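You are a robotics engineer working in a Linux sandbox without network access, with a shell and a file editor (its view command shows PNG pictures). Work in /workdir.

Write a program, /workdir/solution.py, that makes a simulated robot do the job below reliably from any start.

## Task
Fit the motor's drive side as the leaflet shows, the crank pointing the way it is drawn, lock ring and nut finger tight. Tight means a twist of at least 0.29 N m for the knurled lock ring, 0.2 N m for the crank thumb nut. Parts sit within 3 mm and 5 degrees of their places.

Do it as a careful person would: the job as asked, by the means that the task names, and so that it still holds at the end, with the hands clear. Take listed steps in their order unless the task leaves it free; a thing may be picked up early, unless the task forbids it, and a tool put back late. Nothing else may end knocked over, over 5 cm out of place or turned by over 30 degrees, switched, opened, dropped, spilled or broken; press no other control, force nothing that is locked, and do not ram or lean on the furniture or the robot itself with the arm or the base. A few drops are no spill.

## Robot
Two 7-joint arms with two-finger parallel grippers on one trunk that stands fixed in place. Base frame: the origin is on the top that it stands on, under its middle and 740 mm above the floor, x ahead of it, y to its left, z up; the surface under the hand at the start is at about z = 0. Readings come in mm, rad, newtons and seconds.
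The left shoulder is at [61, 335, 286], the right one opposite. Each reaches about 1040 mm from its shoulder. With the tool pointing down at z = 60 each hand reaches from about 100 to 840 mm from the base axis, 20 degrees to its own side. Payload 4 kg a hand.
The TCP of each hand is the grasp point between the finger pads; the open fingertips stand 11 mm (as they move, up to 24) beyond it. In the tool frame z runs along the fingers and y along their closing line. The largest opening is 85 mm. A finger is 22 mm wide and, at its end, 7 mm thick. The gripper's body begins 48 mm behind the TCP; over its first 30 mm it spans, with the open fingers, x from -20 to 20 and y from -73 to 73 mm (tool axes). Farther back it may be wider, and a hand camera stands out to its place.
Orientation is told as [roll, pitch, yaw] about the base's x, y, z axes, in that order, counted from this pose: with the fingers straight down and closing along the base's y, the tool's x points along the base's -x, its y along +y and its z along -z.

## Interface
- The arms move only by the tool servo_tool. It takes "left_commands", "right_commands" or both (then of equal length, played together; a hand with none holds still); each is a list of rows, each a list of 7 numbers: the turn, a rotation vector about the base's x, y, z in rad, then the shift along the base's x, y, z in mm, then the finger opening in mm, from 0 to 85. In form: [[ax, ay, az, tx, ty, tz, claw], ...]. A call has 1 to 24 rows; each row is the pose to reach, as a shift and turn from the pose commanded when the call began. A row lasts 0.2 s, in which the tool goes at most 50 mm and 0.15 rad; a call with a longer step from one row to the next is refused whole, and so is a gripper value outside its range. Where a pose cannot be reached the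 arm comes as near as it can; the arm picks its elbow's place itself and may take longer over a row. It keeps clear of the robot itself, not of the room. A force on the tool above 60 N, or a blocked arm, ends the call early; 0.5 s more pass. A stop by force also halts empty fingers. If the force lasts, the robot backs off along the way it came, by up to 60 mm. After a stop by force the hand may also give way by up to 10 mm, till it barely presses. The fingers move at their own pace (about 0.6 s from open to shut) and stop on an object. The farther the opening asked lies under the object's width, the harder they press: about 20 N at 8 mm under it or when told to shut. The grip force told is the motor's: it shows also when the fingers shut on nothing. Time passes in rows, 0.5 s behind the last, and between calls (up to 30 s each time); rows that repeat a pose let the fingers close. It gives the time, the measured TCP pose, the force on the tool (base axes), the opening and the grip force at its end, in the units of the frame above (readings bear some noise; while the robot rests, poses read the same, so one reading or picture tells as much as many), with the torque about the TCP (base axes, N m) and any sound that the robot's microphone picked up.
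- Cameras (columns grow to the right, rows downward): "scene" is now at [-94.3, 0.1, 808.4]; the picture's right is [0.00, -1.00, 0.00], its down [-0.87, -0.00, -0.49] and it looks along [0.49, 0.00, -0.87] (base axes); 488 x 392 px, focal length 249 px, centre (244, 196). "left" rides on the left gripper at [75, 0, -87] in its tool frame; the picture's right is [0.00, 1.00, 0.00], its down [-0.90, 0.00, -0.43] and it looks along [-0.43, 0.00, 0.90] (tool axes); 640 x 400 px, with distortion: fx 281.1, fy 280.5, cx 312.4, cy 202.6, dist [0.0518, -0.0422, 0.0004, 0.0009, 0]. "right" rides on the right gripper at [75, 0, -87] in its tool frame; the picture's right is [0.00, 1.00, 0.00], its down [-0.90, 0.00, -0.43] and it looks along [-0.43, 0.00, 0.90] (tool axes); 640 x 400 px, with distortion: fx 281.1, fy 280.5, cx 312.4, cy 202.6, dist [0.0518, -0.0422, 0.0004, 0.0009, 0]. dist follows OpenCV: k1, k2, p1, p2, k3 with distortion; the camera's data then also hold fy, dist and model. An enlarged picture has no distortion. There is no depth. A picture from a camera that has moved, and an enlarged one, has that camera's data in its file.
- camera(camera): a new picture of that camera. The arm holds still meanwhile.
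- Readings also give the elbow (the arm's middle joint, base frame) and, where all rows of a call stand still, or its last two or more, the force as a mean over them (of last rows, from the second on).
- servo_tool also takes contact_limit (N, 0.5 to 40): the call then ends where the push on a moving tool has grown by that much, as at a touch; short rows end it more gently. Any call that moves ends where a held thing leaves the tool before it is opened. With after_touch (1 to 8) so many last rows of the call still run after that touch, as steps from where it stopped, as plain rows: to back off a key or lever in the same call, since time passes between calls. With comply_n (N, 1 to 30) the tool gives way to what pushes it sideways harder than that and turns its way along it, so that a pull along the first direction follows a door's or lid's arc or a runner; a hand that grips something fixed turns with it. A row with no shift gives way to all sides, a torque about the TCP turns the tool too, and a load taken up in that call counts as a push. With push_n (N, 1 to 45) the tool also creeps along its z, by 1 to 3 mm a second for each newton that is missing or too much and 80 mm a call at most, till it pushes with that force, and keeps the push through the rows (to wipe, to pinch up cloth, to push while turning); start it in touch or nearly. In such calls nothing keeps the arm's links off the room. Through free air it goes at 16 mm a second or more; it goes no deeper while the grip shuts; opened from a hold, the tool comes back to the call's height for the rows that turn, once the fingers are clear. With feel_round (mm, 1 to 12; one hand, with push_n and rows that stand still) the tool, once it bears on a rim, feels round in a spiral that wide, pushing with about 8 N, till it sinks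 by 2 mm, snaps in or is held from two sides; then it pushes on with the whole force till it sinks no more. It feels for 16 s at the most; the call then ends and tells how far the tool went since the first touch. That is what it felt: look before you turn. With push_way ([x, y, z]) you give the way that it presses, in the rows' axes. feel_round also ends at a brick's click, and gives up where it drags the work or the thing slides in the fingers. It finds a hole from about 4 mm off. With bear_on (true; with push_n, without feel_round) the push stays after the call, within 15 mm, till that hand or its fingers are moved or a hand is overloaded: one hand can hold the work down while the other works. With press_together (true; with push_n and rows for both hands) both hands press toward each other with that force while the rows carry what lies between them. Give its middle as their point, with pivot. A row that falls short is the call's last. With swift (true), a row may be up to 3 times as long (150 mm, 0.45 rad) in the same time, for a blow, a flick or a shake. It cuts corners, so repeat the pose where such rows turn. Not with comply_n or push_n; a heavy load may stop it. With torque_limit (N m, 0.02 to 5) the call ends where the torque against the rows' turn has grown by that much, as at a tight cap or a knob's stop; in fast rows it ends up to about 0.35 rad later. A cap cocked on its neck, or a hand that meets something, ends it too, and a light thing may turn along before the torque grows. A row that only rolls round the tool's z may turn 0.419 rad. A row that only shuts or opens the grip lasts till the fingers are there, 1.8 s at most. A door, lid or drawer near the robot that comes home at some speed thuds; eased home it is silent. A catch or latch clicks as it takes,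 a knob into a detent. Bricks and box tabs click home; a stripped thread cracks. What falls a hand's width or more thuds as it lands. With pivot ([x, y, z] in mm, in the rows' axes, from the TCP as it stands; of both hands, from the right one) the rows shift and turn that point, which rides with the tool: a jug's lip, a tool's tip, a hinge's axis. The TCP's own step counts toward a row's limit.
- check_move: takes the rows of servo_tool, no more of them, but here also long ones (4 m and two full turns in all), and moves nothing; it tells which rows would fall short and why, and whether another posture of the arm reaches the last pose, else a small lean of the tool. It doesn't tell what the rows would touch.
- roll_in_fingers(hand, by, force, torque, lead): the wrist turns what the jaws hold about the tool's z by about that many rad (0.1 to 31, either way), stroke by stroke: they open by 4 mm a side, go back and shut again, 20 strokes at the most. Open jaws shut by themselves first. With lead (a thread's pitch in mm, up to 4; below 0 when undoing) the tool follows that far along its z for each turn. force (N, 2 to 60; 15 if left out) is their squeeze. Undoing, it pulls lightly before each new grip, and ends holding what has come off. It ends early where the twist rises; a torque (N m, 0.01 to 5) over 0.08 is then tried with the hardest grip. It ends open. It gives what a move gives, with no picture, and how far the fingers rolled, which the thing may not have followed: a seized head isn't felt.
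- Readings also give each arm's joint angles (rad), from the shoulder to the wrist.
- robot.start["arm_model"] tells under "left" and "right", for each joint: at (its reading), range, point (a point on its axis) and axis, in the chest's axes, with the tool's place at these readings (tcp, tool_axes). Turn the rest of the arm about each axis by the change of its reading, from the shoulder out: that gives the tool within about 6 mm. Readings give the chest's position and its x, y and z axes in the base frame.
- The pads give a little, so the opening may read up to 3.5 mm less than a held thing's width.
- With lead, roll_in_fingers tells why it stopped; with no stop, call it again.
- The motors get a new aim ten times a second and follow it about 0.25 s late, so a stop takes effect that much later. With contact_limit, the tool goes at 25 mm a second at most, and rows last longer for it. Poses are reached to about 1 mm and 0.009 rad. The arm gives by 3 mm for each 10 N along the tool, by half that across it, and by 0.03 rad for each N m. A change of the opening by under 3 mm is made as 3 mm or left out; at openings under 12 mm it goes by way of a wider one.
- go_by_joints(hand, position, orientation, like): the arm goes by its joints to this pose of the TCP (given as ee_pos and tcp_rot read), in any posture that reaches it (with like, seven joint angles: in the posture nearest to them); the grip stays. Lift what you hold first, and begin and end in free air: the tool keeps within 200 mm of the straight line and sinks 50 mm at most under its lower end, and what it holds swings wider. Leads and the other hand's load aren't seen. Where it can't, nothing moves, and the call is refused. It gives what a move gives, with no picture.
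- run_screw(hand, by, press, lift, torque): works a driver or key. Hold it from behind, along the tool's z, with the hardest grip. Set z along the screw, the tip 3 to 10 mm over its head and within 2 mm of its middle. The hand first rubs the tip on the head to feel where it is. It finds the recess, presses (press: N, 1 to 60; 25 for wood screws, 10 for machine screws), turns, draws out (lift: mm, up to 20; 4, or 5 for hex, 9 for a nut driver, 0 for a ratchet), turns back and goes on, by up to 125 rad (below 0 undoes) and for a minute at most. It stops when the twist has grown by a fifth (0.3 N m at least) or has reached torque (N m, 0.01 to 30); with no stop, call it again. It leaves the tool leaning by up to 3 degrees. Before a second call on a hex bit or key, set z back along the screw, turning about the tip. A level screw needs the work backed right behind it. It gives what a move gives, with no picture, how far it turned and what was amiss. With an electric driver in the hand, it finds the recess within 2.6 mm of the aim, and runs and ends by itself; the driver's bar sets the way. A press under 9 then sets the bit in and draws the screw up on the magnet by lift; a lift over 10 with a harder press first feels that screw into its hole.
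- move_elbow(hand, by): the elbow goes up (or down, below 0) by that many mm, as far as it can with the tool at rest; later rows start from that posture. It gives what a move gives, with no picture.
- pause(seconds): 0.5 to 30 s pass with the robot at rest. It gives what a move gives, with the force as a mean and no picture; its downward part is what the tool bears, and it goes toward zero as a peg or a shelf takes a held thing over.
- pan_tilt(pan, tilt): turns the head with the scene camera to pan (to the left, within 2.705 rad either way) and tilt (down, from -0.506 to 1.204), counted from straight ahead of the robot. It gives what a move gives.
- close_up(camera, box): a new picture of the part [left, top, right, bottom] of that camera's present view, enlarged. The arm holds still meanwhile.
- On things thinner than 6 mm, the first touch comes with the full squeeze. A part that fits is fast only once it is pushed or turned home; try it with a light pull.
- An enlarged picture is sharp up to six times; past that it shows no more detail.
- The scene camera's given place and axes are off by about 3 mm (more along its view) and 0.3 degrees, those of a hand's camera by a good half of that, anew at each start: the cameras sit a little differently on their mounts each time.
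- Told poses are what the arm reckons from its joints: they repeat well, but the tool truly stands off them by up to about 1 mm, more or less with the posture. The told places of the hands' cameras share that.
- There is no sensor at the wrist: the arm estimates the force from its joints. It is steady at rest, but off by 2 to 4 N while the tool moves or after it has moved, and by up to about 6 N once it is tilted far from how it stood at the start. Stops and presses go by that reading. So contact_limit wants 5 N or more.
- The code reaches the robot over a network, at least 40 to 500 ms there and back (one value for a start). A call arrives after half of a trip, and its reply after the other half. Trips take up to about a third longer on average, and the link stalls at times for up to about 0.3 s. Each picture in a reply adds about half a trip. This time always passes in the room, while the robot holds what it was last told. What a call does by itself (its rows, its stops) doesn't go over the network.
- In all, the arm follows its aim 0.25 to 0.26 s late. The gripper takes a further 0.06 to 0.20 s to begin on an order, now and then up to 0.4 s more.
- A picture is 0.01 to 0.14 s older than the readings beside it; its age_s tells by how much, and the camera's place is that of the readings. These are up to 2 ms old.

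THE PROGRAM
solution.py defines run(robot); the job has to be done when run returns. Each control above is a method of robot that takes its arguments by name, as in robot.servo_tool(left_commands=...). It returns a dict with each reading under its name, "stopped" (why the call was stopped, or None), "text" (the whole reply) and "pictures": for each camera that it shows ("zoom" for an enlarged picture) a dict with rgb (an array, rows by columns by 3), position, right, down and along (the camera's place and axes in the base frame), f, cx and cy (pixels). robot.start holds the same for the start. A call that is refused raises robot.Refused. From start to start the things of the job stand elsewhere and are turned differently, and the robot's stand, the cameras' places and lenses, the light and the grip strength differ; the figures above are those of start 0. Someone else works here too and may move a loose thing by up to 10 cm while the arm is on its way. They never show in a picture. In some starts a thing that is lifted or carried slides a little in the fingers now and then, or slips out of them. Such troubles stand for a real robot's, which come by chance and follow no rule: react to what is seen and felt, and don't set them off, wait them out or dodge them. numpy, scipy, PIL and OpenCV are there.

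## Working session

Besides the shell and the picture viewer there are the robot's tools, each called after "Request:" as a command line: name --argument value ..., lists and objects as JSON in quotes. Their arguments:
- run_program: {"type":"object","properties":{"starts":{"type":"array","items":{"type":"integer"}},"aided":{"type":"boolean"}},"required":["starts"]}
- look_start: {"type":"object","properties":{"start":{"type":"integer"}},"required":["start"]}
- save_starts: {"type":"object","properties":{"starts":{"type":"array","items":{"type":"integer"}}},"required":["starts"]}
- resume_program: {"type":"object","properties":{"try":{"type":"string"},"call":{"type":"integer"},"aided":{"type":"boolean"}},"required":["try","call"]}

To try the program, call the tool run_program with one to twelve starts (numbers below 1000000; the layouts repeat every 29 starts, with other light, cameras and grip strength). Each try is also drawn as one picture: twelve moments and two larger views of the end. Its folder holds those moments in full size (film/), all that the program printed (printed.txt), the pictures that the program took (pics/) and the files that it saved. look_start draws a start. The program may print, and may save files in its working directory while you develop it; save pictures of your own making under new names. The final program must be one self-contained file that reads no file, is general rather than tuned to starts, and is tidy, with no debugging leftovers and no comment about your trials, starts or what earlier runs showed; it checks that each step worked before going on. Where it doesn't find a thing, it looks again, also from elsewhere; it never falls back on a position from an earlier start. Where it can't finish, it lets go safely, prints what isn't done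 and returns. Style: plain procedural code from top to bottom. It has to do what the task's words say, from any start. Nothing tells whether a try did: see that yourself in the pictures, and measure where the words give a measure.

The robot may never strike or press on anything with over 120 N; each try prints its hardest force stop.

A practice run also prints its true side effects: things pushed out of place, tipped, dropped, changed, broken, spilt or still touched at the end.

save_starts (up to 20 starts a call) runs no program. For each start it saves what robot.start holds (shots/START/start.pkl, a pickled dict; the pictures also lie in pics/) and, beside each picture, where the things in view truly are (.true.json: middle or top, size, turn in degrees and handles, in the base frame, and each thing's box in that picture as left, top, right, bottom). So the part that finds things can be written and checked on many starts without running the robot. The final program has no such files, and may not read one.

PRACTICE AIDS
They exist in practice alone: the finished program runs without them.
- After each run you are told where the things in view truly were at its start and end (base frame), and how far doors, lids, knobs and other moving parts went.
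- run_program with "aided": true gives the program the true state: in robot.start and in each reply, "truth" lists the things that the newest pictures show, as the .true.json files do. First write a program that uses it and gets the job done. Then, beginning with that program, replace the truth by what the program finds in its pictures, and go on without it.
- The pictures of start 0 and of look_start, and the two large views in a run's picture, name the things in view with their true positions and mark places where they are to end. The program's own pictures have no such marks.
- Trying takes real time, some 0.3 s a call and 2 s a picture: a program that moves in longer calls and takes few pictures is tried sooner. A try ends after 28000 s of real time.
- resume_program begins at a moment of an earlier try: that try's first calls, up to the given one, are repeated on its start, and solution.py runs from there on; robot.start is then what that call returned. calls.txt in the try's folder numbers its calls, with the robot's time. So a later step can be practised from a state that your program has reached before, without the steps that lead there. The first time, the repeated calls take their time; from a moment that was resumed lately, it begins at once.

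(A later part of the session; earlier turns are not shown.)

```bash
cd /workdir && cat src/s6_job.py
```

```text
# ---------------------------------------------------------------- taking and setting down

def feel_to(hand, pose, limit=7.0):
    """Go straight to a pose, but stop at a touch; tells how far short the tool stayed."""
    poses = line(tool(hand), pose, 10.0) + [pose]
    stopped = servo(hand, poses, contact_limit=limit)
    note("feel_to", short=gap(tool(hand), pose), stopped=(stopped or "")[:70], force=now[hand + "_ft_force"])
    return gap(tool(hand), pose)


def grips_something(hand):
    return now[hand + "_grasp_force"] > 2.2


def still_held(hand):
    if not grips_something(hand):
        raise Trouble("the %s slipped out" % now["held"][hand][0])


def squeezed_seal(hand):
    """The seal gives in the grip; it springs round again once it is on the spindle."""
    return now["held"][hand][0] == "seal" and now[hand + "_opening"] < 48


def let_go(hand, opening, rise):
    set_claw(hand, opening)
    now["held"][hand] = None
    move(hand, shift(z=rise) @ tool(hand))


def hover(name, pose):
    """Bring a hand to where it can look at a part on its way to the best grip."""
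    now["claw"] = {hand: PARTS[name]["opening"] for hand in HANDS}
    choices = [(cost, hand, grip @ shift(z=-LOOK_BACK)) for cost, hand, grip in grip_choices(name, pose)]
    hand, back = first_way(choices, lambda back: line(back, back @ shift(z=LOOK_BACK)))
    note("hover " + hand, back, choices=len(choices), best=choices[0][0], lean=np.degrees(tilt_of(back)), elbow=elbow_aside(hand))
    return hand, back @ shift(z=LOOK_BACK)


def take(name):
    """Grip a part and lift it; tells with which hand."""
    hand, _ = hover(name, now["places"][name])
    seen = sight(hand, name, now["places"][name], 25)
    for _ in range(3):
        planned = seen
        hand, grip = hover(name, planned)
        follow(hand, line(tool(hand), grip @ shift(z=-45)) + [grip @ shift(z=-45)])
        seen = sight(hand, name, planned, 10)
        if gap(seen, planned) < 4 and angle_gap(seen, planned) < 0.1:
            break
    grip = seen @ np.linalg.inv(planned) @ grip
    now["failed grips"].append((hand, grip))
    move(hand, grip @ shift(z=-25))
    if feel_to(hand, grip) > 3:
        raise Trouble("the fingers met something beside the %s" % name)
    hold = np.linalg.inv(tool(hand)) @ seen
    set_claw(hand, PARTS[name]["width"] - 11)
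    note("shut", opening=now[hand + "_opening"], force=now[hand + "_grasp_force"])
    if not grips_something(hand) or not -6 < now[hand + "_opening"] - PARTS[name]["width"] < 4:
        set_claw(hand, PARTS[name]["opening"])
        raise Trouble("the fingers did not get the %s" % name)
    now["held"][hand] = name, hold
    now["failed grips"].pop()
    del now["places"][name]
    move(hand, shift(z=50) @ tool(hand), 15)
    return hand


def check_hold(hand):
    """See how the part really sits in the fingers: they keep it centred, but it may slide or tip between them."""
    still_held(hand)
    if squeezed_seal(hand):
        return
    name, hold = now["held"][hand]
    pads, inside = tool(hand) @ shift(z=18), shift(z=-18) @ hold
    model = placed(inside, SHAPES[name])
    picture = look(hand, apply(tool(hand) @ hold, outline_of(name, 8)))
    picture["screens"] = placed(now["spindle"], SHAPES["motor"])["solids"]
    kept = max((refine([picture], model, pose, [1, 1, 2.5, 0.01, 0.02, 0.02], prior=pads)
                for _, pose in slide(picture, model, [pads, shift(z=-4) @ pads], 3)), key=lambda fit: fit[1], default=(pads, 0))
    moved = match(picture, model, [shift(z=z) @ pads @ turn(y=pitch) for pitch in np.linspace(-0.3, 0.3, 13) for z in (0, -4, 4, 8)],
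                  9, [3, 3, 3, 0.015, 0.04, 0.04])
    pose, share = moved if moved[1] > 1.1 * kept[1] else kept
    note("hold " + name, pose @ inside, share, name=name, kept=kept[1], moved=np.linalg.inv(pads) @ pose, pitch=np.degrees(tilt_of(np.linalg.inv(tool(hand)) @ pose @ inside)))
    if share < 0.3:
        raise Trouble("the %s is not to be seen in the fingers" % name)
    now["held"][hand] = name, np.linalg.inv(tool(hand)) @ pose @ inside


def fit_for_fitting(hand):
    name, hold = now["held"][hand]
    if name == "crank" and not (hold[0, 0] < 0 and 52 < hold[0, 3] < 92):
        return False
    return tilt_of(hold) < (0.05 if name in THREADS else 0.15 if name == "crank" else 0.1)


def set_down(hand):
    """Lay the held part flat on a free spot from which it can be taken squarely."""
    name, hold = now["held"][hand]
    blocks, outline = blocks_but(name), swept_hand(PARTS[name]["opening"])
    choices = []
    for x in np.arange(130, 520, 30):
        for y in np.arange(-480, 500, 30):
            for yaw in np.arange(8) * np.pi / 4:
                place = shift(x, y) @ turn(z=yaw)
                foot = apply(place, outline_of(name, 16))[::2]
                if np.ptp(ground(foot)) > 0 or distances(foot, blocks)[0].min() < 8:
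                    continue
                pose = shift(z=ground(foot)[0]) @ place @ np.linalg.inv(hold)
                again = place @ grip_spots(name)[0][0] @ DOWN
                cost = strain(hand, pose) + min(strain(each, again) for each in HANDS) + gap(pose, tool(hand)) / 25
                if cost < np.inf:
                    choices.append((cost + crowding(apply(pose, outline), blocks), hand, shift(z=35) @ pose))
    choices = sorted([choice for choice in choices if choice[0] < np.inf], key=lambda choice: choice[0])
    _, above = first_way(choices, lambda above: line(above, shift(z=-35) @ above))
    note("set down", above, choices=len(choices))
    feel_to(hand, shift(z=-38) @ above, 6)
    pose = tool(hand) @ hold
    now["places"][name] = shift(*pose[:2, 3], ground(pose[:3, 3])) @ turn(z=0 if PARTS[name]["tilt"] else yaw_of(pose))
    let_go(hand, PARTS[name]["opening"], 50)


# ---------------------------------------------------------------- fitting

def seat_of(hand, name):
    return now["spindle by"][hand] @ shift(z=PARTS[name]["seat"])


def present(hand):
    """Carry the held part to just over the stud; gives its pose there, turned to suit the spindle."""
    name, hold = now["held"][hand]
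    turns = 1 if name == "crank" else 6 if name in SPOKED else 24
    over = now["spindle by"][hand] @ shift(z=STUD_TOP + 12)
    goals = [over @ turn(z=2 * np.pi * k / turns) for k in range(turns)]
    choices = [(strain(hand, goal @ np.linalg.inv(hold)), hand, goal @ np.linalg.inv(hold)) for goal in goals]
    choices = sorted([choice for choice in choices if choice[0] < np.inf], key=lambda choice: choice[0])
    _, pose = first_way(choices, lambda pose: line(pose, shift(z=-70) @ pose))
    return pose @ hold


def spring_seal(hand, goal):
    """Pass the squeezed seal down over the stud until it springs round again."""
    aim = shift(z=-goal[2, 3]) @ goal @ np.linalg.inv(now["held"][hand][1])
    for depth in (7, 12, 17, 22):
        feel_to(hand, shift(z=STUD_TOP - depth) @ aim)
        servo(hand, [tool(hand)] * 3)
        still_held(hand)
        if not squeezed_seal(hand):
            return check_hold(hand)
    raise Trouble("the seal has not sprung round")


def lower(hand, goal):
    """Slide the held part down the spindle, as far as the stud lets the hand go, and feel about where it catches."""
    name, hold = now["held"][hand]
    part = PARTS[name]
    nudges = [shift()] + [shift(size * np.cos(way), size * np.sin(way)) @ turn(z=0 if part["tilt"] else 0.025 * np.cos(3 * way))
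                          for size in (1.0, 2.0) for way in np.arange(6) * np.pi / 3]
    nudge, rise, push = shift(), 0, 7
    while nudges and push < 30:
        aim = shift(z=-goal[2, 3]) @ goal @ nudge @ np.linalg.inv(hold)
        end = max(part["seat"] - 1, LOWEST_OVER_STUD - aim[2, 3])
        move(hand, shift(z=(tool(hand) @ hold)[2, 3] + rise) @ aim)
        feel_to(hand, shift(z=end) @ aim, push)
        check_hold(hand)
        hold, rise = now["held"][hand][1], 3
        pose = tool(hand) @ hold
        note("lowered", pose, end=end)
        if pose[2, 3] > part["entry"] - 2 or tilt_of(pose) > 0.09:
            nudge = nudges.pop(0)
        elif name in THREADS or pose[2, 3] < end + 3.5:
            return
        else:
            push += 8
    if not nudges:
        raise Trouble("the %s does not go onto the spindle" % name)


def screw_down(hand, name):
    """Turn a threaded part until it is tight."""
    for _ in range(6):
        reply = call("roll_in_fingers", hand=hand, by=31, force=20, torque=THREADS[name]["twist"] + 0.2, lead=THREADS[name]["pitch"])
        note("roll", tool(hand), stopped=reply["stopped"], more=str({k: v for k, v in reply.items() if k not in ("text", "pictures", "truth", "stopped", "t") and not k.startswith(("left", "right", "chest", "head"))})[:200])
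        if name == "nut": look(hand, drum(now["spindle"][:2, 3], 90, 190, 200)); note("  crank", seat_of(hand, "crank"), name="crank")
        if reply["stopped"]:
            return
    raise Trouble("the %s does not get tight" % name)


def on_spindle(hand, name):
    """Look from above; gives the pose of the part on the spindle, or None if it is not there."""
    spindle, part = now["spindle by"][hand], PARTS[name]
    picture = look(hand, np.vstack([apply(spindle @ shift(z=z), outline_of(name, 6)) for z in (part["seat"], STUD_TOP - 10)]))
    picture["screens"] = placed(spindle, SHAPES["motor"])["solids"]
    turns = postures(name)
    if name == "crank":
        turns = [turn(z=yaw) @ turn(y=droop) for yaw in np.radians(np.arange(-9, 10, 3)) for droop in (0, 0.07, 0.15, 0.25, 0.45, 0.62)]
    poses = [spindle @ shift(z=z + middle_of(name)[2]) @ each @ shift(z=-middle_of(name)[2])
             for z in np.arange(part["seat"], STUD_TOP + 3, 5) for each in turns
             if tilt_of(each) < (0.65 if z > part["entry"] - 12 else 0.22)]
    doubt = [2, 2, 3, 0.08, 0.08, 0.001 if part["tilt"] else 0.03]
    fits = [refine([picture], SHAPES[name], pose, doubt) for _, pose in slide(picture, SHAPES[name], poses, 2)[:12]]
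    home = refine([picture], SHAPES[name], seat_of(hand, name), [0.5, 0.5, 2, 0.01, 0.06 if name == "crank" else 0.01, doubt[5]])
    fits = [fit for fit in [(home[0], 1.25 * home[1])] + fits if right_colour(picture, name, fit[0])]
    pose, share = max(fits, key=lambda fit: fit[1], default=(None, 0.0))
    note("on spindle " + name, pose, share, name=name, home=home[1])
    return pose if share > 0.33 else None


def is_home(hand, name, pose):
    """The first three parts need only lie well down the hexagon: the guard presses them home."""
    seat = seat_of(hand, name)
    if name in ("seal", "spacer", "chainring"):
        return pose[2, 3] - seat[2, 3] < 9 and tilt_of(pose) < 0.25
    turned = 0 if PARTS[name]["tilt"] else abs(wrap(yaw_of(pose) - yaw_of(seat), 2 * np.pi if name == "crank" else np.pi / 3))
    return abs(pose[2, 3] - seat[2, 3]) < 3 and tilt_of(pose) < (0.11 if name == "crank" else 0.07) and turned < 0.08


def take_again(hand, name, pose):
    """Grip a part that hangs on the spindle, at the two ends of the line about which it is tipped."""
    part = PARTS[name]
    width = 2 * part["radius"] if part["tilt"] else part["width"]
    middle = apply(pose, [0, 0, part["height"] / 2])
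    level = shift(*middle[:2], max(middle[2] - part["height"] / 2, part["seat"])) @ turn(z=yaw_of(pose))
    spots = [spot for spot, cost in grip_spots(name) if cost == 0]
    grips = [level @ spot @ shift(z=part["tips"] + tip_reach(width)) @ DOWN for spot in spots]
    grip = min(grips, key=lambda grip: strain(hand, grip) + 500 * abs(grip[:3, 1] @ pose[:3, 2]))
    grip[2, 3] = max(grip[2, 3], LOWEST_OVER_STUD)
    now["claw"][hand] = width + 16
    first_way([(0, hand, shift(z=OVER_SPINDLE - grip[2, 3]) @ grip)])
    if feel_to(hand, grip) > 4:
        raise Trouble("the fingers met something beside the %s" % name)
    now["held"][hand] = name, np.linalg.inv(tool(hand)) @ pose
    set_claw(hand, width - 11)
    note("again", tool(hand), opening=now[hand + "_opening"], force=now[hand + "_grasp_force"])
    check_hold(hand)


def put_on(hand, goal):
    """Lower the held part to its seat, screw it down if it has a thread, let go and look."""
    name = now["held"][hand][0]
    if squeezed_seal(hand):
        spring_seal(hand, goal)
    lower(hand, goal)
    width = now[hand + "_opening"]
    if name in THREADS:
        screw_down(hand, name)
    let_go(hand, width + 14, OVER_SPINDLE + 10 - tool(hand)[2, 3])
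    set_claw(hand, 85)
    pose = on_spindle(hand, name)
    if pose is None or not is_home(hand, name, pose):
        raise Trouble("the %s is not in its seat" % name)


def fetch(name):
    """Get a loose part square into a hand, by way of a free spot if it lies awkwardly."""
    for _ in range(3):
        if name not in now["places"]:
            survey([name])
        if name not in now["places"]:
            raise Trouble("the %s is not to be seen" % name)
        hand = take(name)
        check_hold(hand)
        if fit_for_fitting(hand):
            return hand
        set_down(hand)
    raise Trouble("the %s does not sit square in the fingers" % name)


def fit(name):
    hand = now["last hand"] = fetch(name)
    goal = present(hand)
    check_hold(hand)
    put_on(hand, goal)


def centre_crank():
    """Tightening the nut drags the crank to the end of its play; turn it back to the middle."""
    hand = now["last hand"]
    def tell(text):
        pose = on_spindle(hand, "crank"); note(text, seat_of(hand, "nut"), name="nut"); return pose
    spindle = now["spindle by"][hand]
    above = shift(*spindle[:2, 3], OVER_SPINDLE + 10) @ turn(z=yaw_of(spindle)) @ DOWN
    first_way([(0, hand, shift(y=-40) @ above)])
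    pose = tell("tight")
    grip = grip_pose("crank", shift(*spindle[:2, 3], PARTS["crank"]["seat"] + 1) @ turn(z=yaw_of(pose)), shift(80), 0)[0]
    now["claw"][hand] = 42
    first_way([(0, hand, shift(z=40) @ grip)])
    feel_to(hand, grip)
    set_claw(hand, 14)
    about = shift(*spindle[:2, 3])
    servo(hand, [about @ turn(z=wrap(yaw_of(spindle) - yaw_of(pose)) * share) @ np.linalg.inv(about) @ grip for share in (.25, .5, .75, 1, 1, 1)])
    note("turned", force=now[hand + "_ft_force"], torque=now[hand + "_wrist_torque"])
    let_go(hand, 42, 60)
    set_claw(hand, 85)
    first_way([(0, hand, shift(y=-40) @ above)])
    tell("turned back")
    now["claw"][hand] = 42
    first_way([(0, hand, above)])
    feel_to(hand, shift(z=231 - above[2, 3]) @ above)
    screw_down(hand, "nut")
    let_go(hand, 42, 41)
    set_claw(hand, 85)
    first_way([(0, hand, shift(y=-40) @ above)])
    tell("tight again")


def get_clear(hand):
    """After trouble: lift the hand, and lay down what it still holds."""
    if not grips_something(hand):
        now["held"][hand] = None
    over_motor = np.linalg.norm(tool(hand)[:2, 3] - now["spindle"][:2, 3]) < 120
    move(hand, shift(z=max(0.0, (OVER_SPINDLE + 10 if over_motor else 110) - tool(hand)[2, 3])) @ tool(hand))
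    if now["held"][hand]:
        set_down(hand)


def run(robot):
    now.update(robot.start, robot=robot, lenses=dict(robot.start["pictures"]), fitted=[], places={})
    now.update({"claw": dict.fromkeys(HANDS, 85.0), "held": dict.fromkeys(HANDS), "failed grips": [], "false finds": {},
                "start tools": {hand: tool(hand) for hand in HANDS}, "spindle by": {},
                "camera error": {camera: np.zeros(3) for camera in now["lenses"]}})
    find_motor()
    for hand in HANDS:
        raise_elbow(hand)
    for hand in HANDS:
        calibrate(hand)
    survey(PARTS)
    for name in PARTS:
        for attempt in range(3):
            try:
                fit(name)
                now["fitted"].append(name)
                break
            except Trouble as trouble:
                note("TROUBLE %s" % trouble)
                if "seat" in str(trouble) or "spindle" in str(trouble) or "to be seen" in str(trouble): return
                for hand in HANDS:
                    get_clear(hand)
        else:
            return
    centre_crank()
    for hand in HANDS:
        park(hand)
```

```bash
cd /workdir && cat src/s2_pic.py src/s3_shape.py src/s3_fit.py
```

```text
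# ---------------------------------------------------------------- pictures

def project(picture, points):
    """Pixel columns and rows of points; whole numbers are the pixels' middles."""
    rays = np.asarray(points, float) - picture["position"]
    depth = np.maximum(rays @ picture["along"], 1.0)
    x, y = rays @ picture["right"] / depth, rays @ picture["down"] / depth
    if picture.get("dist") is not None:
        square = np.minimum(x * x + y * y, 2.0)
        bulge = 1 + picture["dist"][0] * square + picture["dist"][1] * square ** 2
        x, y = x * bulge, y * bulge
    return np.stack([picture["cx"] + picture["f"] * x, picture["cy"] + picture.get("fy", picture["f"]) * y], -1) - 0.5


def lens_of(camera):
    """Where a camera is and how it sees, without taking a picture."""
    lens = dict(now["lenses"][camera])
    if camera in HANDS:
        ride = tool(camera) @ np.linalg.inv(now["start tools"][camera])
        lens["position"] = apply(ride, lens["position"])
        for axis in ("right", "down", "along"):
            lens[axis] = ride[:3, :3] @ lens[axis]
    return lens


def look(camera, points):
    """An enlarged picture that takes in these points, as far as the camera sees them."""
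    lens = lens_of(camera)
    size = np.array(lens["rgb"].shape[1::-1], float)
    pixels = np.clip(project(lens, points), 0, size)
    low, high = pixels.min(0), pixels.max(0)
    half = size / 2 * np.clip(((high - low) / size).max(), 1 / 6, 1)
    middle = np.clip((low + high) / 2, half, size - half)
    box = [int(round(edge)) for edge in (*(middle - half), *(middle + half))]
    picture = dict(call("close_up", camera=camera, box=box)["pictures"]["zoom"])
    axes = tool(camera)[:3, :3] if camera in HANDS else np.eye(3)
    picture["position"] = picture["position"] + axes @ now["camera error"][camera]
    if camera in HANDS:
        picture["fingers"] = np.zeros(picture["rgb"].shape[:2], np.uint8)
        for finger in apply(tool(camera), hand_points(now[camera + "_opening"])[:24]).reshape(2, 12, 3):
            cv2.fillConvexPoly(picture["fingers"], cv2.convexHull(project(picture, finger).astype(np.int32)), 1)
    note(pic=picture, cam=camera)
    return picture


def drum(middle, radius, low, high):
    """Points round an upright drum."""
    angles = np.arange(12) * np.pi / 6
    return np.array([[middle[0] + radius * np.cos(a), middle[1] + radius * np.sin(a), z]
                     for a in angles for z in (low, high)])


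# ---------------------------------------------------------------- shapes, as the edges that a camera sees

def shape(points=np.zeros((0, 3)), tangents=np.zeros((0, 3)), solids=()):
    return {"points": np.asarray(points, float), "tangents": np.asarray(tangents, float), "solids": list(solids)}


def joined(*shapes):
    return shape(np.vstack([each["points"] for each in shapes]), np.vstack([each["tangents"] for each in shapes]),
                 [solid for each in shapes for solid in each["solids"]])


def placed(frame, each):
    back = np.linalg.inv(frame)
    return shape(apply(frame, each["points"]), each["tangents"] @ frame[:3, :3].T,
                 [(solid[0] @ back, *solid[1:]) for solid in each["solids"]])


def around(count, each):
    return joined(*[placed(turn(z=2 * np.pi * k / count), each) for k in range(count)])


def stroke(start, end, count):
    start, way = np.array(start, float), np.subtract(end, start)
    return shape(start + np.outer((np.arange(count) + 0.5) / count, way), np.tile(way / np.linalg.norm(way), (count, 1)))


def bow(radius, z, first, last, count):
    angles = np.radians(first + (last - first) * (np.arange(count) + 0.5) / count)
    cos, sin = np.cos(angles), np.sin(angles)
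    return shape(np.column_stack([radius * cos, radius * sin, np.full(count, z)]), np.column_stack([-sin, cos, 0 * cos]))


def mirrored(each):
    return joined(each, placed(np.diag([1.0, -1.0, 1.0, 1.0]), each))


def rim(radius, z, sides=0):
    """A circle, or a polygon with a flat towards x at this distance from its middle."""
    if not sides:
        return bow(radius, z, 0, 360, 12 * int(np.clip(radius // 5 + 2, 1 if radius < 3.5 else 2, 8)))
    half = 0.9 * radius * np.tan(np.pi / sides)
    return around(sides, stroke((radius, -half, z), (radius, half, z), 8))


def solid(outer, low, high, sides=0, inner=0.0, inner_sides=0):
    """A prism that hides the edges behind it."""
    return shape(solids=[(np.eye(4), outer, sides, inner, inner_sides, low, high)])


def post(radius, low, high, sides=0, bevel=0.0):
    return joined(rim(radius - bevel, high, sides), rim(radius, low, sides), solid(radius - bevel, low, high, sides))


def tube(outer, inner, low, high, sides=0, bevel=0.0):
    return joined(rim(outer - bevel, high), rim(outer, low), rim(inner, high, sides), rim(inner, low, sides),
                  solid(outer - max(bevel, 0), low, high, 0, inner, sides))


def spoked(hub_low, hub_top, inner, spoke_root, spoke_end):
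    spokes = around(6, joined(mirrored(stroke(spoke_root, spoke_end, 8)), bow(inner, 1.5, 9, 51, 12)))
    return joined(tube(27.35, 18.85, hub_low, hub_top, sides=6), spokes)


def motor_shape():
    plate = joined(bow(66.0, 123.8, -103, 103, 48), placed(shift(-62.2), bow(51.6, 123.8, 103, 257, 24)),
                   mirrored(stroke((-15.3, 64.2, 123.8), (-74.2, 50.2, 123.8), 12)))
    screws = [placed(shift(x, y), rim(2.75, 128.7)) for x, y in ((50.5, 29.1), (10.1, 57.4), (-80.4, 39.6))]
    return joined(plate, mirrored(joined(*screws)), post(20.95, 127, 133.6), post(17.77, 133.6, HEX_TOP, sides=6),
                  post(16.3, HEX_TOP, THREAD_TOP), post(8.95, THREAD_TOP, SHAFT_TOP),
                  post(6.22, SHAFT_TOP, SQUARE_TOP, sides=4), post(4.0, SQUARE_TOP, STUD_TOP - 1), rim(2.95, STUD_TOP))


TOOTH = joined(mirrored(stroke((72.25, 2.55, 1.5), (73.25, 2.15, 1.5), 1)), bow(68.9, 1.5, 4.9, 5.1, 1))
SHAPES = {
    "motor": motor_shape(),
    "seal": tube(26.03, 21.33, 0.65, 8.65, bevel=0.4),
    "spacer": tube(26.03, 21.33, 0.65, 8.7, bevel=0.57),
    "chainring": joined(spoked(13.1, 22.9, 61.4, (31, 7.6, 13.2), (58.4, 5.8, 3.0)), around(36, TOOTH),
                        solid(68, 0, 1.5, inner=61.5)),
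    "guard": joined(spoked(12.3, 21.7, 65.9, (31, 8.35, 13.4), (62.9, 6.35, 4.3)), rim(82.1, 1.3),
                    solid(82, 0, 1.3, inner=66)),
    "lock ring": tube(23.2, 16.7, 0.1, 10.75),
    "bush": tube(13.97, 9.55, 0.5, 8.9, bevel=0.26),
    "crank": joined(tube(17.65, 6.6, 0.8, 17.2, sides=4), bow(16.25, 18, 0, 360, 24),
                    placed(shift(151.8), joined(rim(12.7, 16), rim(6.7, 16))),
                    mirrored(joined(stroke((20, 13.7, 14), (134, 10.4, 14), 20), stroke((20, 11.3, 16), (134, 8, 16), 8)))),
    "nut": joined(tube(13.65, 4.47, 3.9, 13.7), rim(4.47, 0)),
}


# ---------------------------------------------------------------- fitting shapes to pictures

def reach_across(points, sides):
    radius = np.hypot(points[..., 0], points[..., 1])
    return radius * np.cos(wrap(np.arctan2(points[..., 1], points[..., 0]), 2 * np.pi / sides)) if sides else radius


def hidden(points, eye, solids):
    """Which points have a solid between them and the eye."""
    rays = eye - points
    gone = np.zeros(len(points), bool)
    for frame, outer, sides, inner, inner_sides, low, high in solids:
        start, way = apply(frame, points), rays @ frame[:3, :3].T
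        rise = np.where(np.abs(way[:, 2]) < 1e-6, 1e-6, way[:, 2])
        ends = np.clip((np.array([[low + 0.1], [high - 0.1]]) - start[:, 2]) / rise, 0, 1)
        shares = ends[0] + np.linspace(0, 1, 7)[:, None] * (ends[1] - ends[0])
        samples = start + shares[..., None] * way
        inside = reach_across(samples, sides) < outer - 0.1
        if inner:
            inside &= reach_across(samples, inner_sides) > inner + 0.1
        gone |= inside.any(0) & (ends[0] != ends[1])
    return gone


def contrast(picture):
    """The picture's colour gradients, as the parts xx, xy and yy of their products, against the grain."""
    if "contrast" not in picture:
        smooth = cv2.GaussianBlur(np.log(picture["rgb"].astype(np.float32) + 25), (0, 0), 1.0)
        dx, dy = cv2.Sobel(smooth, -1, 1, 0) / 8, cv2.Sobel(smooth, -1, 0, 1) / 8
        products = np.dstack([(dx * dx).mean(2), (dx * dy).mean(2), (dy * dy).mean(2)])
        grain = np.percentile(np.sqrt(products[..., 0] + products[..., 2]), 40)
        picture["contrast"] = products / np.float32(2.2 * grain + 0.002) ** 2
    return picture["contrast"]


def sample(image, pixels):
    pixels = pixels.astype(np.float32)
    return cv2.remap(image, pixels[..., 0], pixels[..., 1], cv2.INTER_LINEAR)


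def seen_edges(picture, model, pose):
    """The points of a shape that the camera can see, and their tangents, in the shape's own frame."""
    each = placed(pose, model)
    pixels = project(picture, each["points"])
    keep = ((pixels > 3) & (pixels < np.array(picture["rgb"].shape[1::-1]) - 4)).all(1)
    keep &= ~hidden(each["points"], picture["position"], each["solids"] + picture.get("screens", []))
    if "fingers" in picture:
        keep &= sample(picture["fingers"], pixels[None])[0] == 0
    return model["points"][keep], model["tangents"][keep]


def drawn(picture, edges, pose):
    """Places in space, pixels and the pixels' normals of edge points."""
    points = apply(pose, edges[0])
    pixels = project(picture, points)
    along = project(picture, points + 0.1 * edges[1] @ pose[:3, :3].T) - pixels
    return points, pixels, along[:, ::-1] * [1, -1] / np.maximum(np.linalg.norm(along, axis=1, keepdims=True), 1e-9)


def pixels_per_mm(picture, point):
    return picture["f"] / max((point - picture["position"]) @ picture["along"], 20.0)


def nearest_edges(picture, pixels, normals, spread):
    """For each point the likeliest sharp edge along its normal: how many pixels off, and how sure."""
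    reach = int(2.5 * spread) + 5
    offsets = np.arange(-reach, reach + 1.0)
    products = sample(contrast(picture), pixels[:, None] + offsets[:, None] * normals[:, None])
    cos2, sin2 = normals[:, :1] ** 2 - normals[:, 1:] ** 2, 2 * normals[:, :1] * normals[:, 1:]
    aligned = (products[..., 0] - products[..., 2]) * cos2 + 2 * products[..., 1] * sin2
    strength = np.sqrt(np.maximum(2.5 * aligned - 1.5 * (products[..., 0] + products[..., 2]), 0))
    before, middle, after = strength[:, 2:-4], strength[:, 3:-3], strength[:, 4:-2]
    sharp = np.maximum(middle - 0.8 * np.minimum(strength[:, :-6], strength[:, 6:]), 0)
    sure = np.where((middle >= before) & (middle > after), sharp ** 2 / (sharp ** 2 + 1) * (0.8 + 0.2 * sharp / (sharp + 6)), 0)
    off = offsets[3:-3] + np.clip((after - before) / np.maximum(2 * (2 * middle - before - after), 1e-6), -0.5, 0.5)
    sure = sure * np.exp(-0.5 * (off / spread) ** 2)
    best = sure.argmax(1)[:, None]
    return np.take_along_axis(off, best, 1)[:, 0], np.take_along_axis(sure, best, 1)[:, 0]


def refine(pictures, model, pose, doubt, spreads=(1.5, 1.0, 0.7, 0.5, 0.35, 0.25, 0.25), prior=None):
    """Draw a shape onto the pictures' edges. doubt: how far it may be from the prior, in mm and rad, by its axes.

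    Gives the pose and the share of the shape's edges that lie on edges of the pictures.
    """
    prior = pose if prior is None else prior
    axes = np.kron(np.eye(2), prior[:3, :3])
    stiffness = axes @ np.diag(1 / np.square(doubt)) @ axes.T
    for count, spread in enumerate(spreads):
        if count % 3 == 0:
            edges = [seen_edges(picture, model, pose) for picture in pictures]
        weights = stiffness.copy()
        pull = stiffness @ np.concatenate([prior[:3, 3] - pose[:3, 3], turn_between(pose, prior)])
        shares = []
        for picture, seen in zip(pictures, edges):
            if len(seen[0]) < 12:
                continue
            points, pixels, normals = drawn(picture, seen, pose)
            scale = pixels_per_mm(picture, points.mean(0))
            off, sure = nearest_edges(picture, pixels, normals, np.hypot(spread * scale, 0.7))
            slope = np.column_stack([((project(picture, points + step) - pixels) * normals).sum(1) for step in np.eye(3)])
            slope = np.hstack([slope, np.cross(points - pose[:3, 3], slope)])
            trust = sure * 40 / len(sure) / np.hypot(0.5 * spread * scale, 0.4) ** 2
            weights += slope.T @ (slope * trust[:, None])
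            pull += slope.T @ (off * trust)
            shares.append(sure.mean() * min(1.0, len(sure) / (0.3 * len(model["points"]))))
        if not shares:
            return pose, 0.0
        step = np.linalg.solve(weights, pull)
        pose = shift(*pose[:3, 3] + step[:3]) @ turn(*step[3:]) @ shift(*-pose[:3, 3]) @ pose
    return pose, float(np.mean(shares))


def edge_field(picture):
    """Thin, sharp edges as complex numbers: their sureness, turned by twice their normal's angle."""
    if "field" not in picture:
        xx, xy, yy = np.moveaxis(contrast(picture), 2, 0)
        doubled = xx - yy + 2j * xy
        strength = np.sqrt(np.abs(doubled))
        normal = np.dstack([np.cos(np.angle(doubled) / 2), np.sin(np.angle(doubled) / 2)])
        grid = np.dstack(np.meshgrid(np.arange(xx.shape[1]), np.arange(xx.shape[0])))
        beside = {step: sample(strength, grid + step * normal) for step in (-3, -1, 1, 3)}
        sharp = np.maximum(strength - 0.8 * np.minimum(beside[-3], beside[3]), 0)
        sure = np.where((strength >= beside[-1]) & (strength > beside[1]), sharp ** 2 / (sharp ** 2 + 1), 0)
        sure *= (0.7 + 0.3 * sharp / (sharp + 6)) / np.abs(normal).max(2)
        picture["field"] = (np.dstack([doubled.real, doubled.imag]) * (sure / (strength ** 2 + 1e-6))[..., None]).astype(np.float32)
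    return picture["field"]


def slide(picture, model, poses, reach, blur=0.8, heed=1.0):
    """Slide each pose across the picture by up to reach mm; gives (score, pose) where it matches best."""
    scale = pixels_per_mm(picture, apply(poses[0], model["points"].mean(0)))
    shrink = min(1.0, 1.1 / (blur * scale))
    field = cv2.GaussianBlur(edge_field(picture) * np.float32(heed), (0, 0), blur * scale) * np.float32(2.5 * blur * scale)
    field = cv2.resize(field, None, fx=shrink, fy=shrink, interpolation=cv2.INTER_LINEAR)
    steps = int(reach * scale * shrink) + 1
    field = np.pad(field, ((steps + 1, steps + 1), (steps + 1, steps + 1), (0, 0)))
    found = []
    for pose in poses:
        edges = seen_edges(picture, model, pose)
        if len(edges[0]) < 12:
            continue
        points, pixels, normals = drawn(picture, edges, pose)
        column, row = np.round((pixels + 0.5) * shrink + 0.5).astype(int).T
        stencil = np.zeros((np.ptp(row) + 1, np.ptp(column) + 1, 2), np.float32)
        np.add.at(stencil, (row - row.min(), column - column.min()),
                  np.column_stack([normals[:, 0] ** 2 - normals[:, 1] ** 2, 2 * normals[:, 0] * normals[:, 1]]))
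        window = field[row.min():row.max() + 2 * steps + 1, column.min():column.max() + 2 * steps + 1]
        _, score, _, place = cv2.minMaxLoc(cv2.matchTemplate(window, stencil, cv2.TM_CCORR))
        middle = points.mean(0)
        goal = on_level(picture, project(picture, middle) + (np.array(place) - steps) / shrink, middle[2])
        found.append((score / max(len(row), 0.3 * len(model["points"])), shift(*goal - middle) @ pose))
    return sorted(found, key=lambda pair: -pair[0])


def on_level(picture, pixel, height):
    """The point at this height that an enlarged picture shows at this pixel."""
    ray = (picture["along"] + (pixel[0] + 0.5 - picture["cx"]) / picture["f"] * picture["right"]
           + (pixel[1] + 0.5 - picture["cy"]) / picture.get("fy", picture["f"]) * picture["down"])
    return picture["position"] + ray * (height - picture["position"][2]) / min(ray[2], -1e-3)


def match(picture, model, poses, reach, doubt, best=6):
    """The pose near one of these that fits the picture best, and its share of matched edges."""
    fits = [refine([picture], model, pose, doubt) for _, pose in slide(picture, model, poses, reach)[:best]]
    return max(fits, key=lambda fit: fit[1], default=(poses[0], 0.0))
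```

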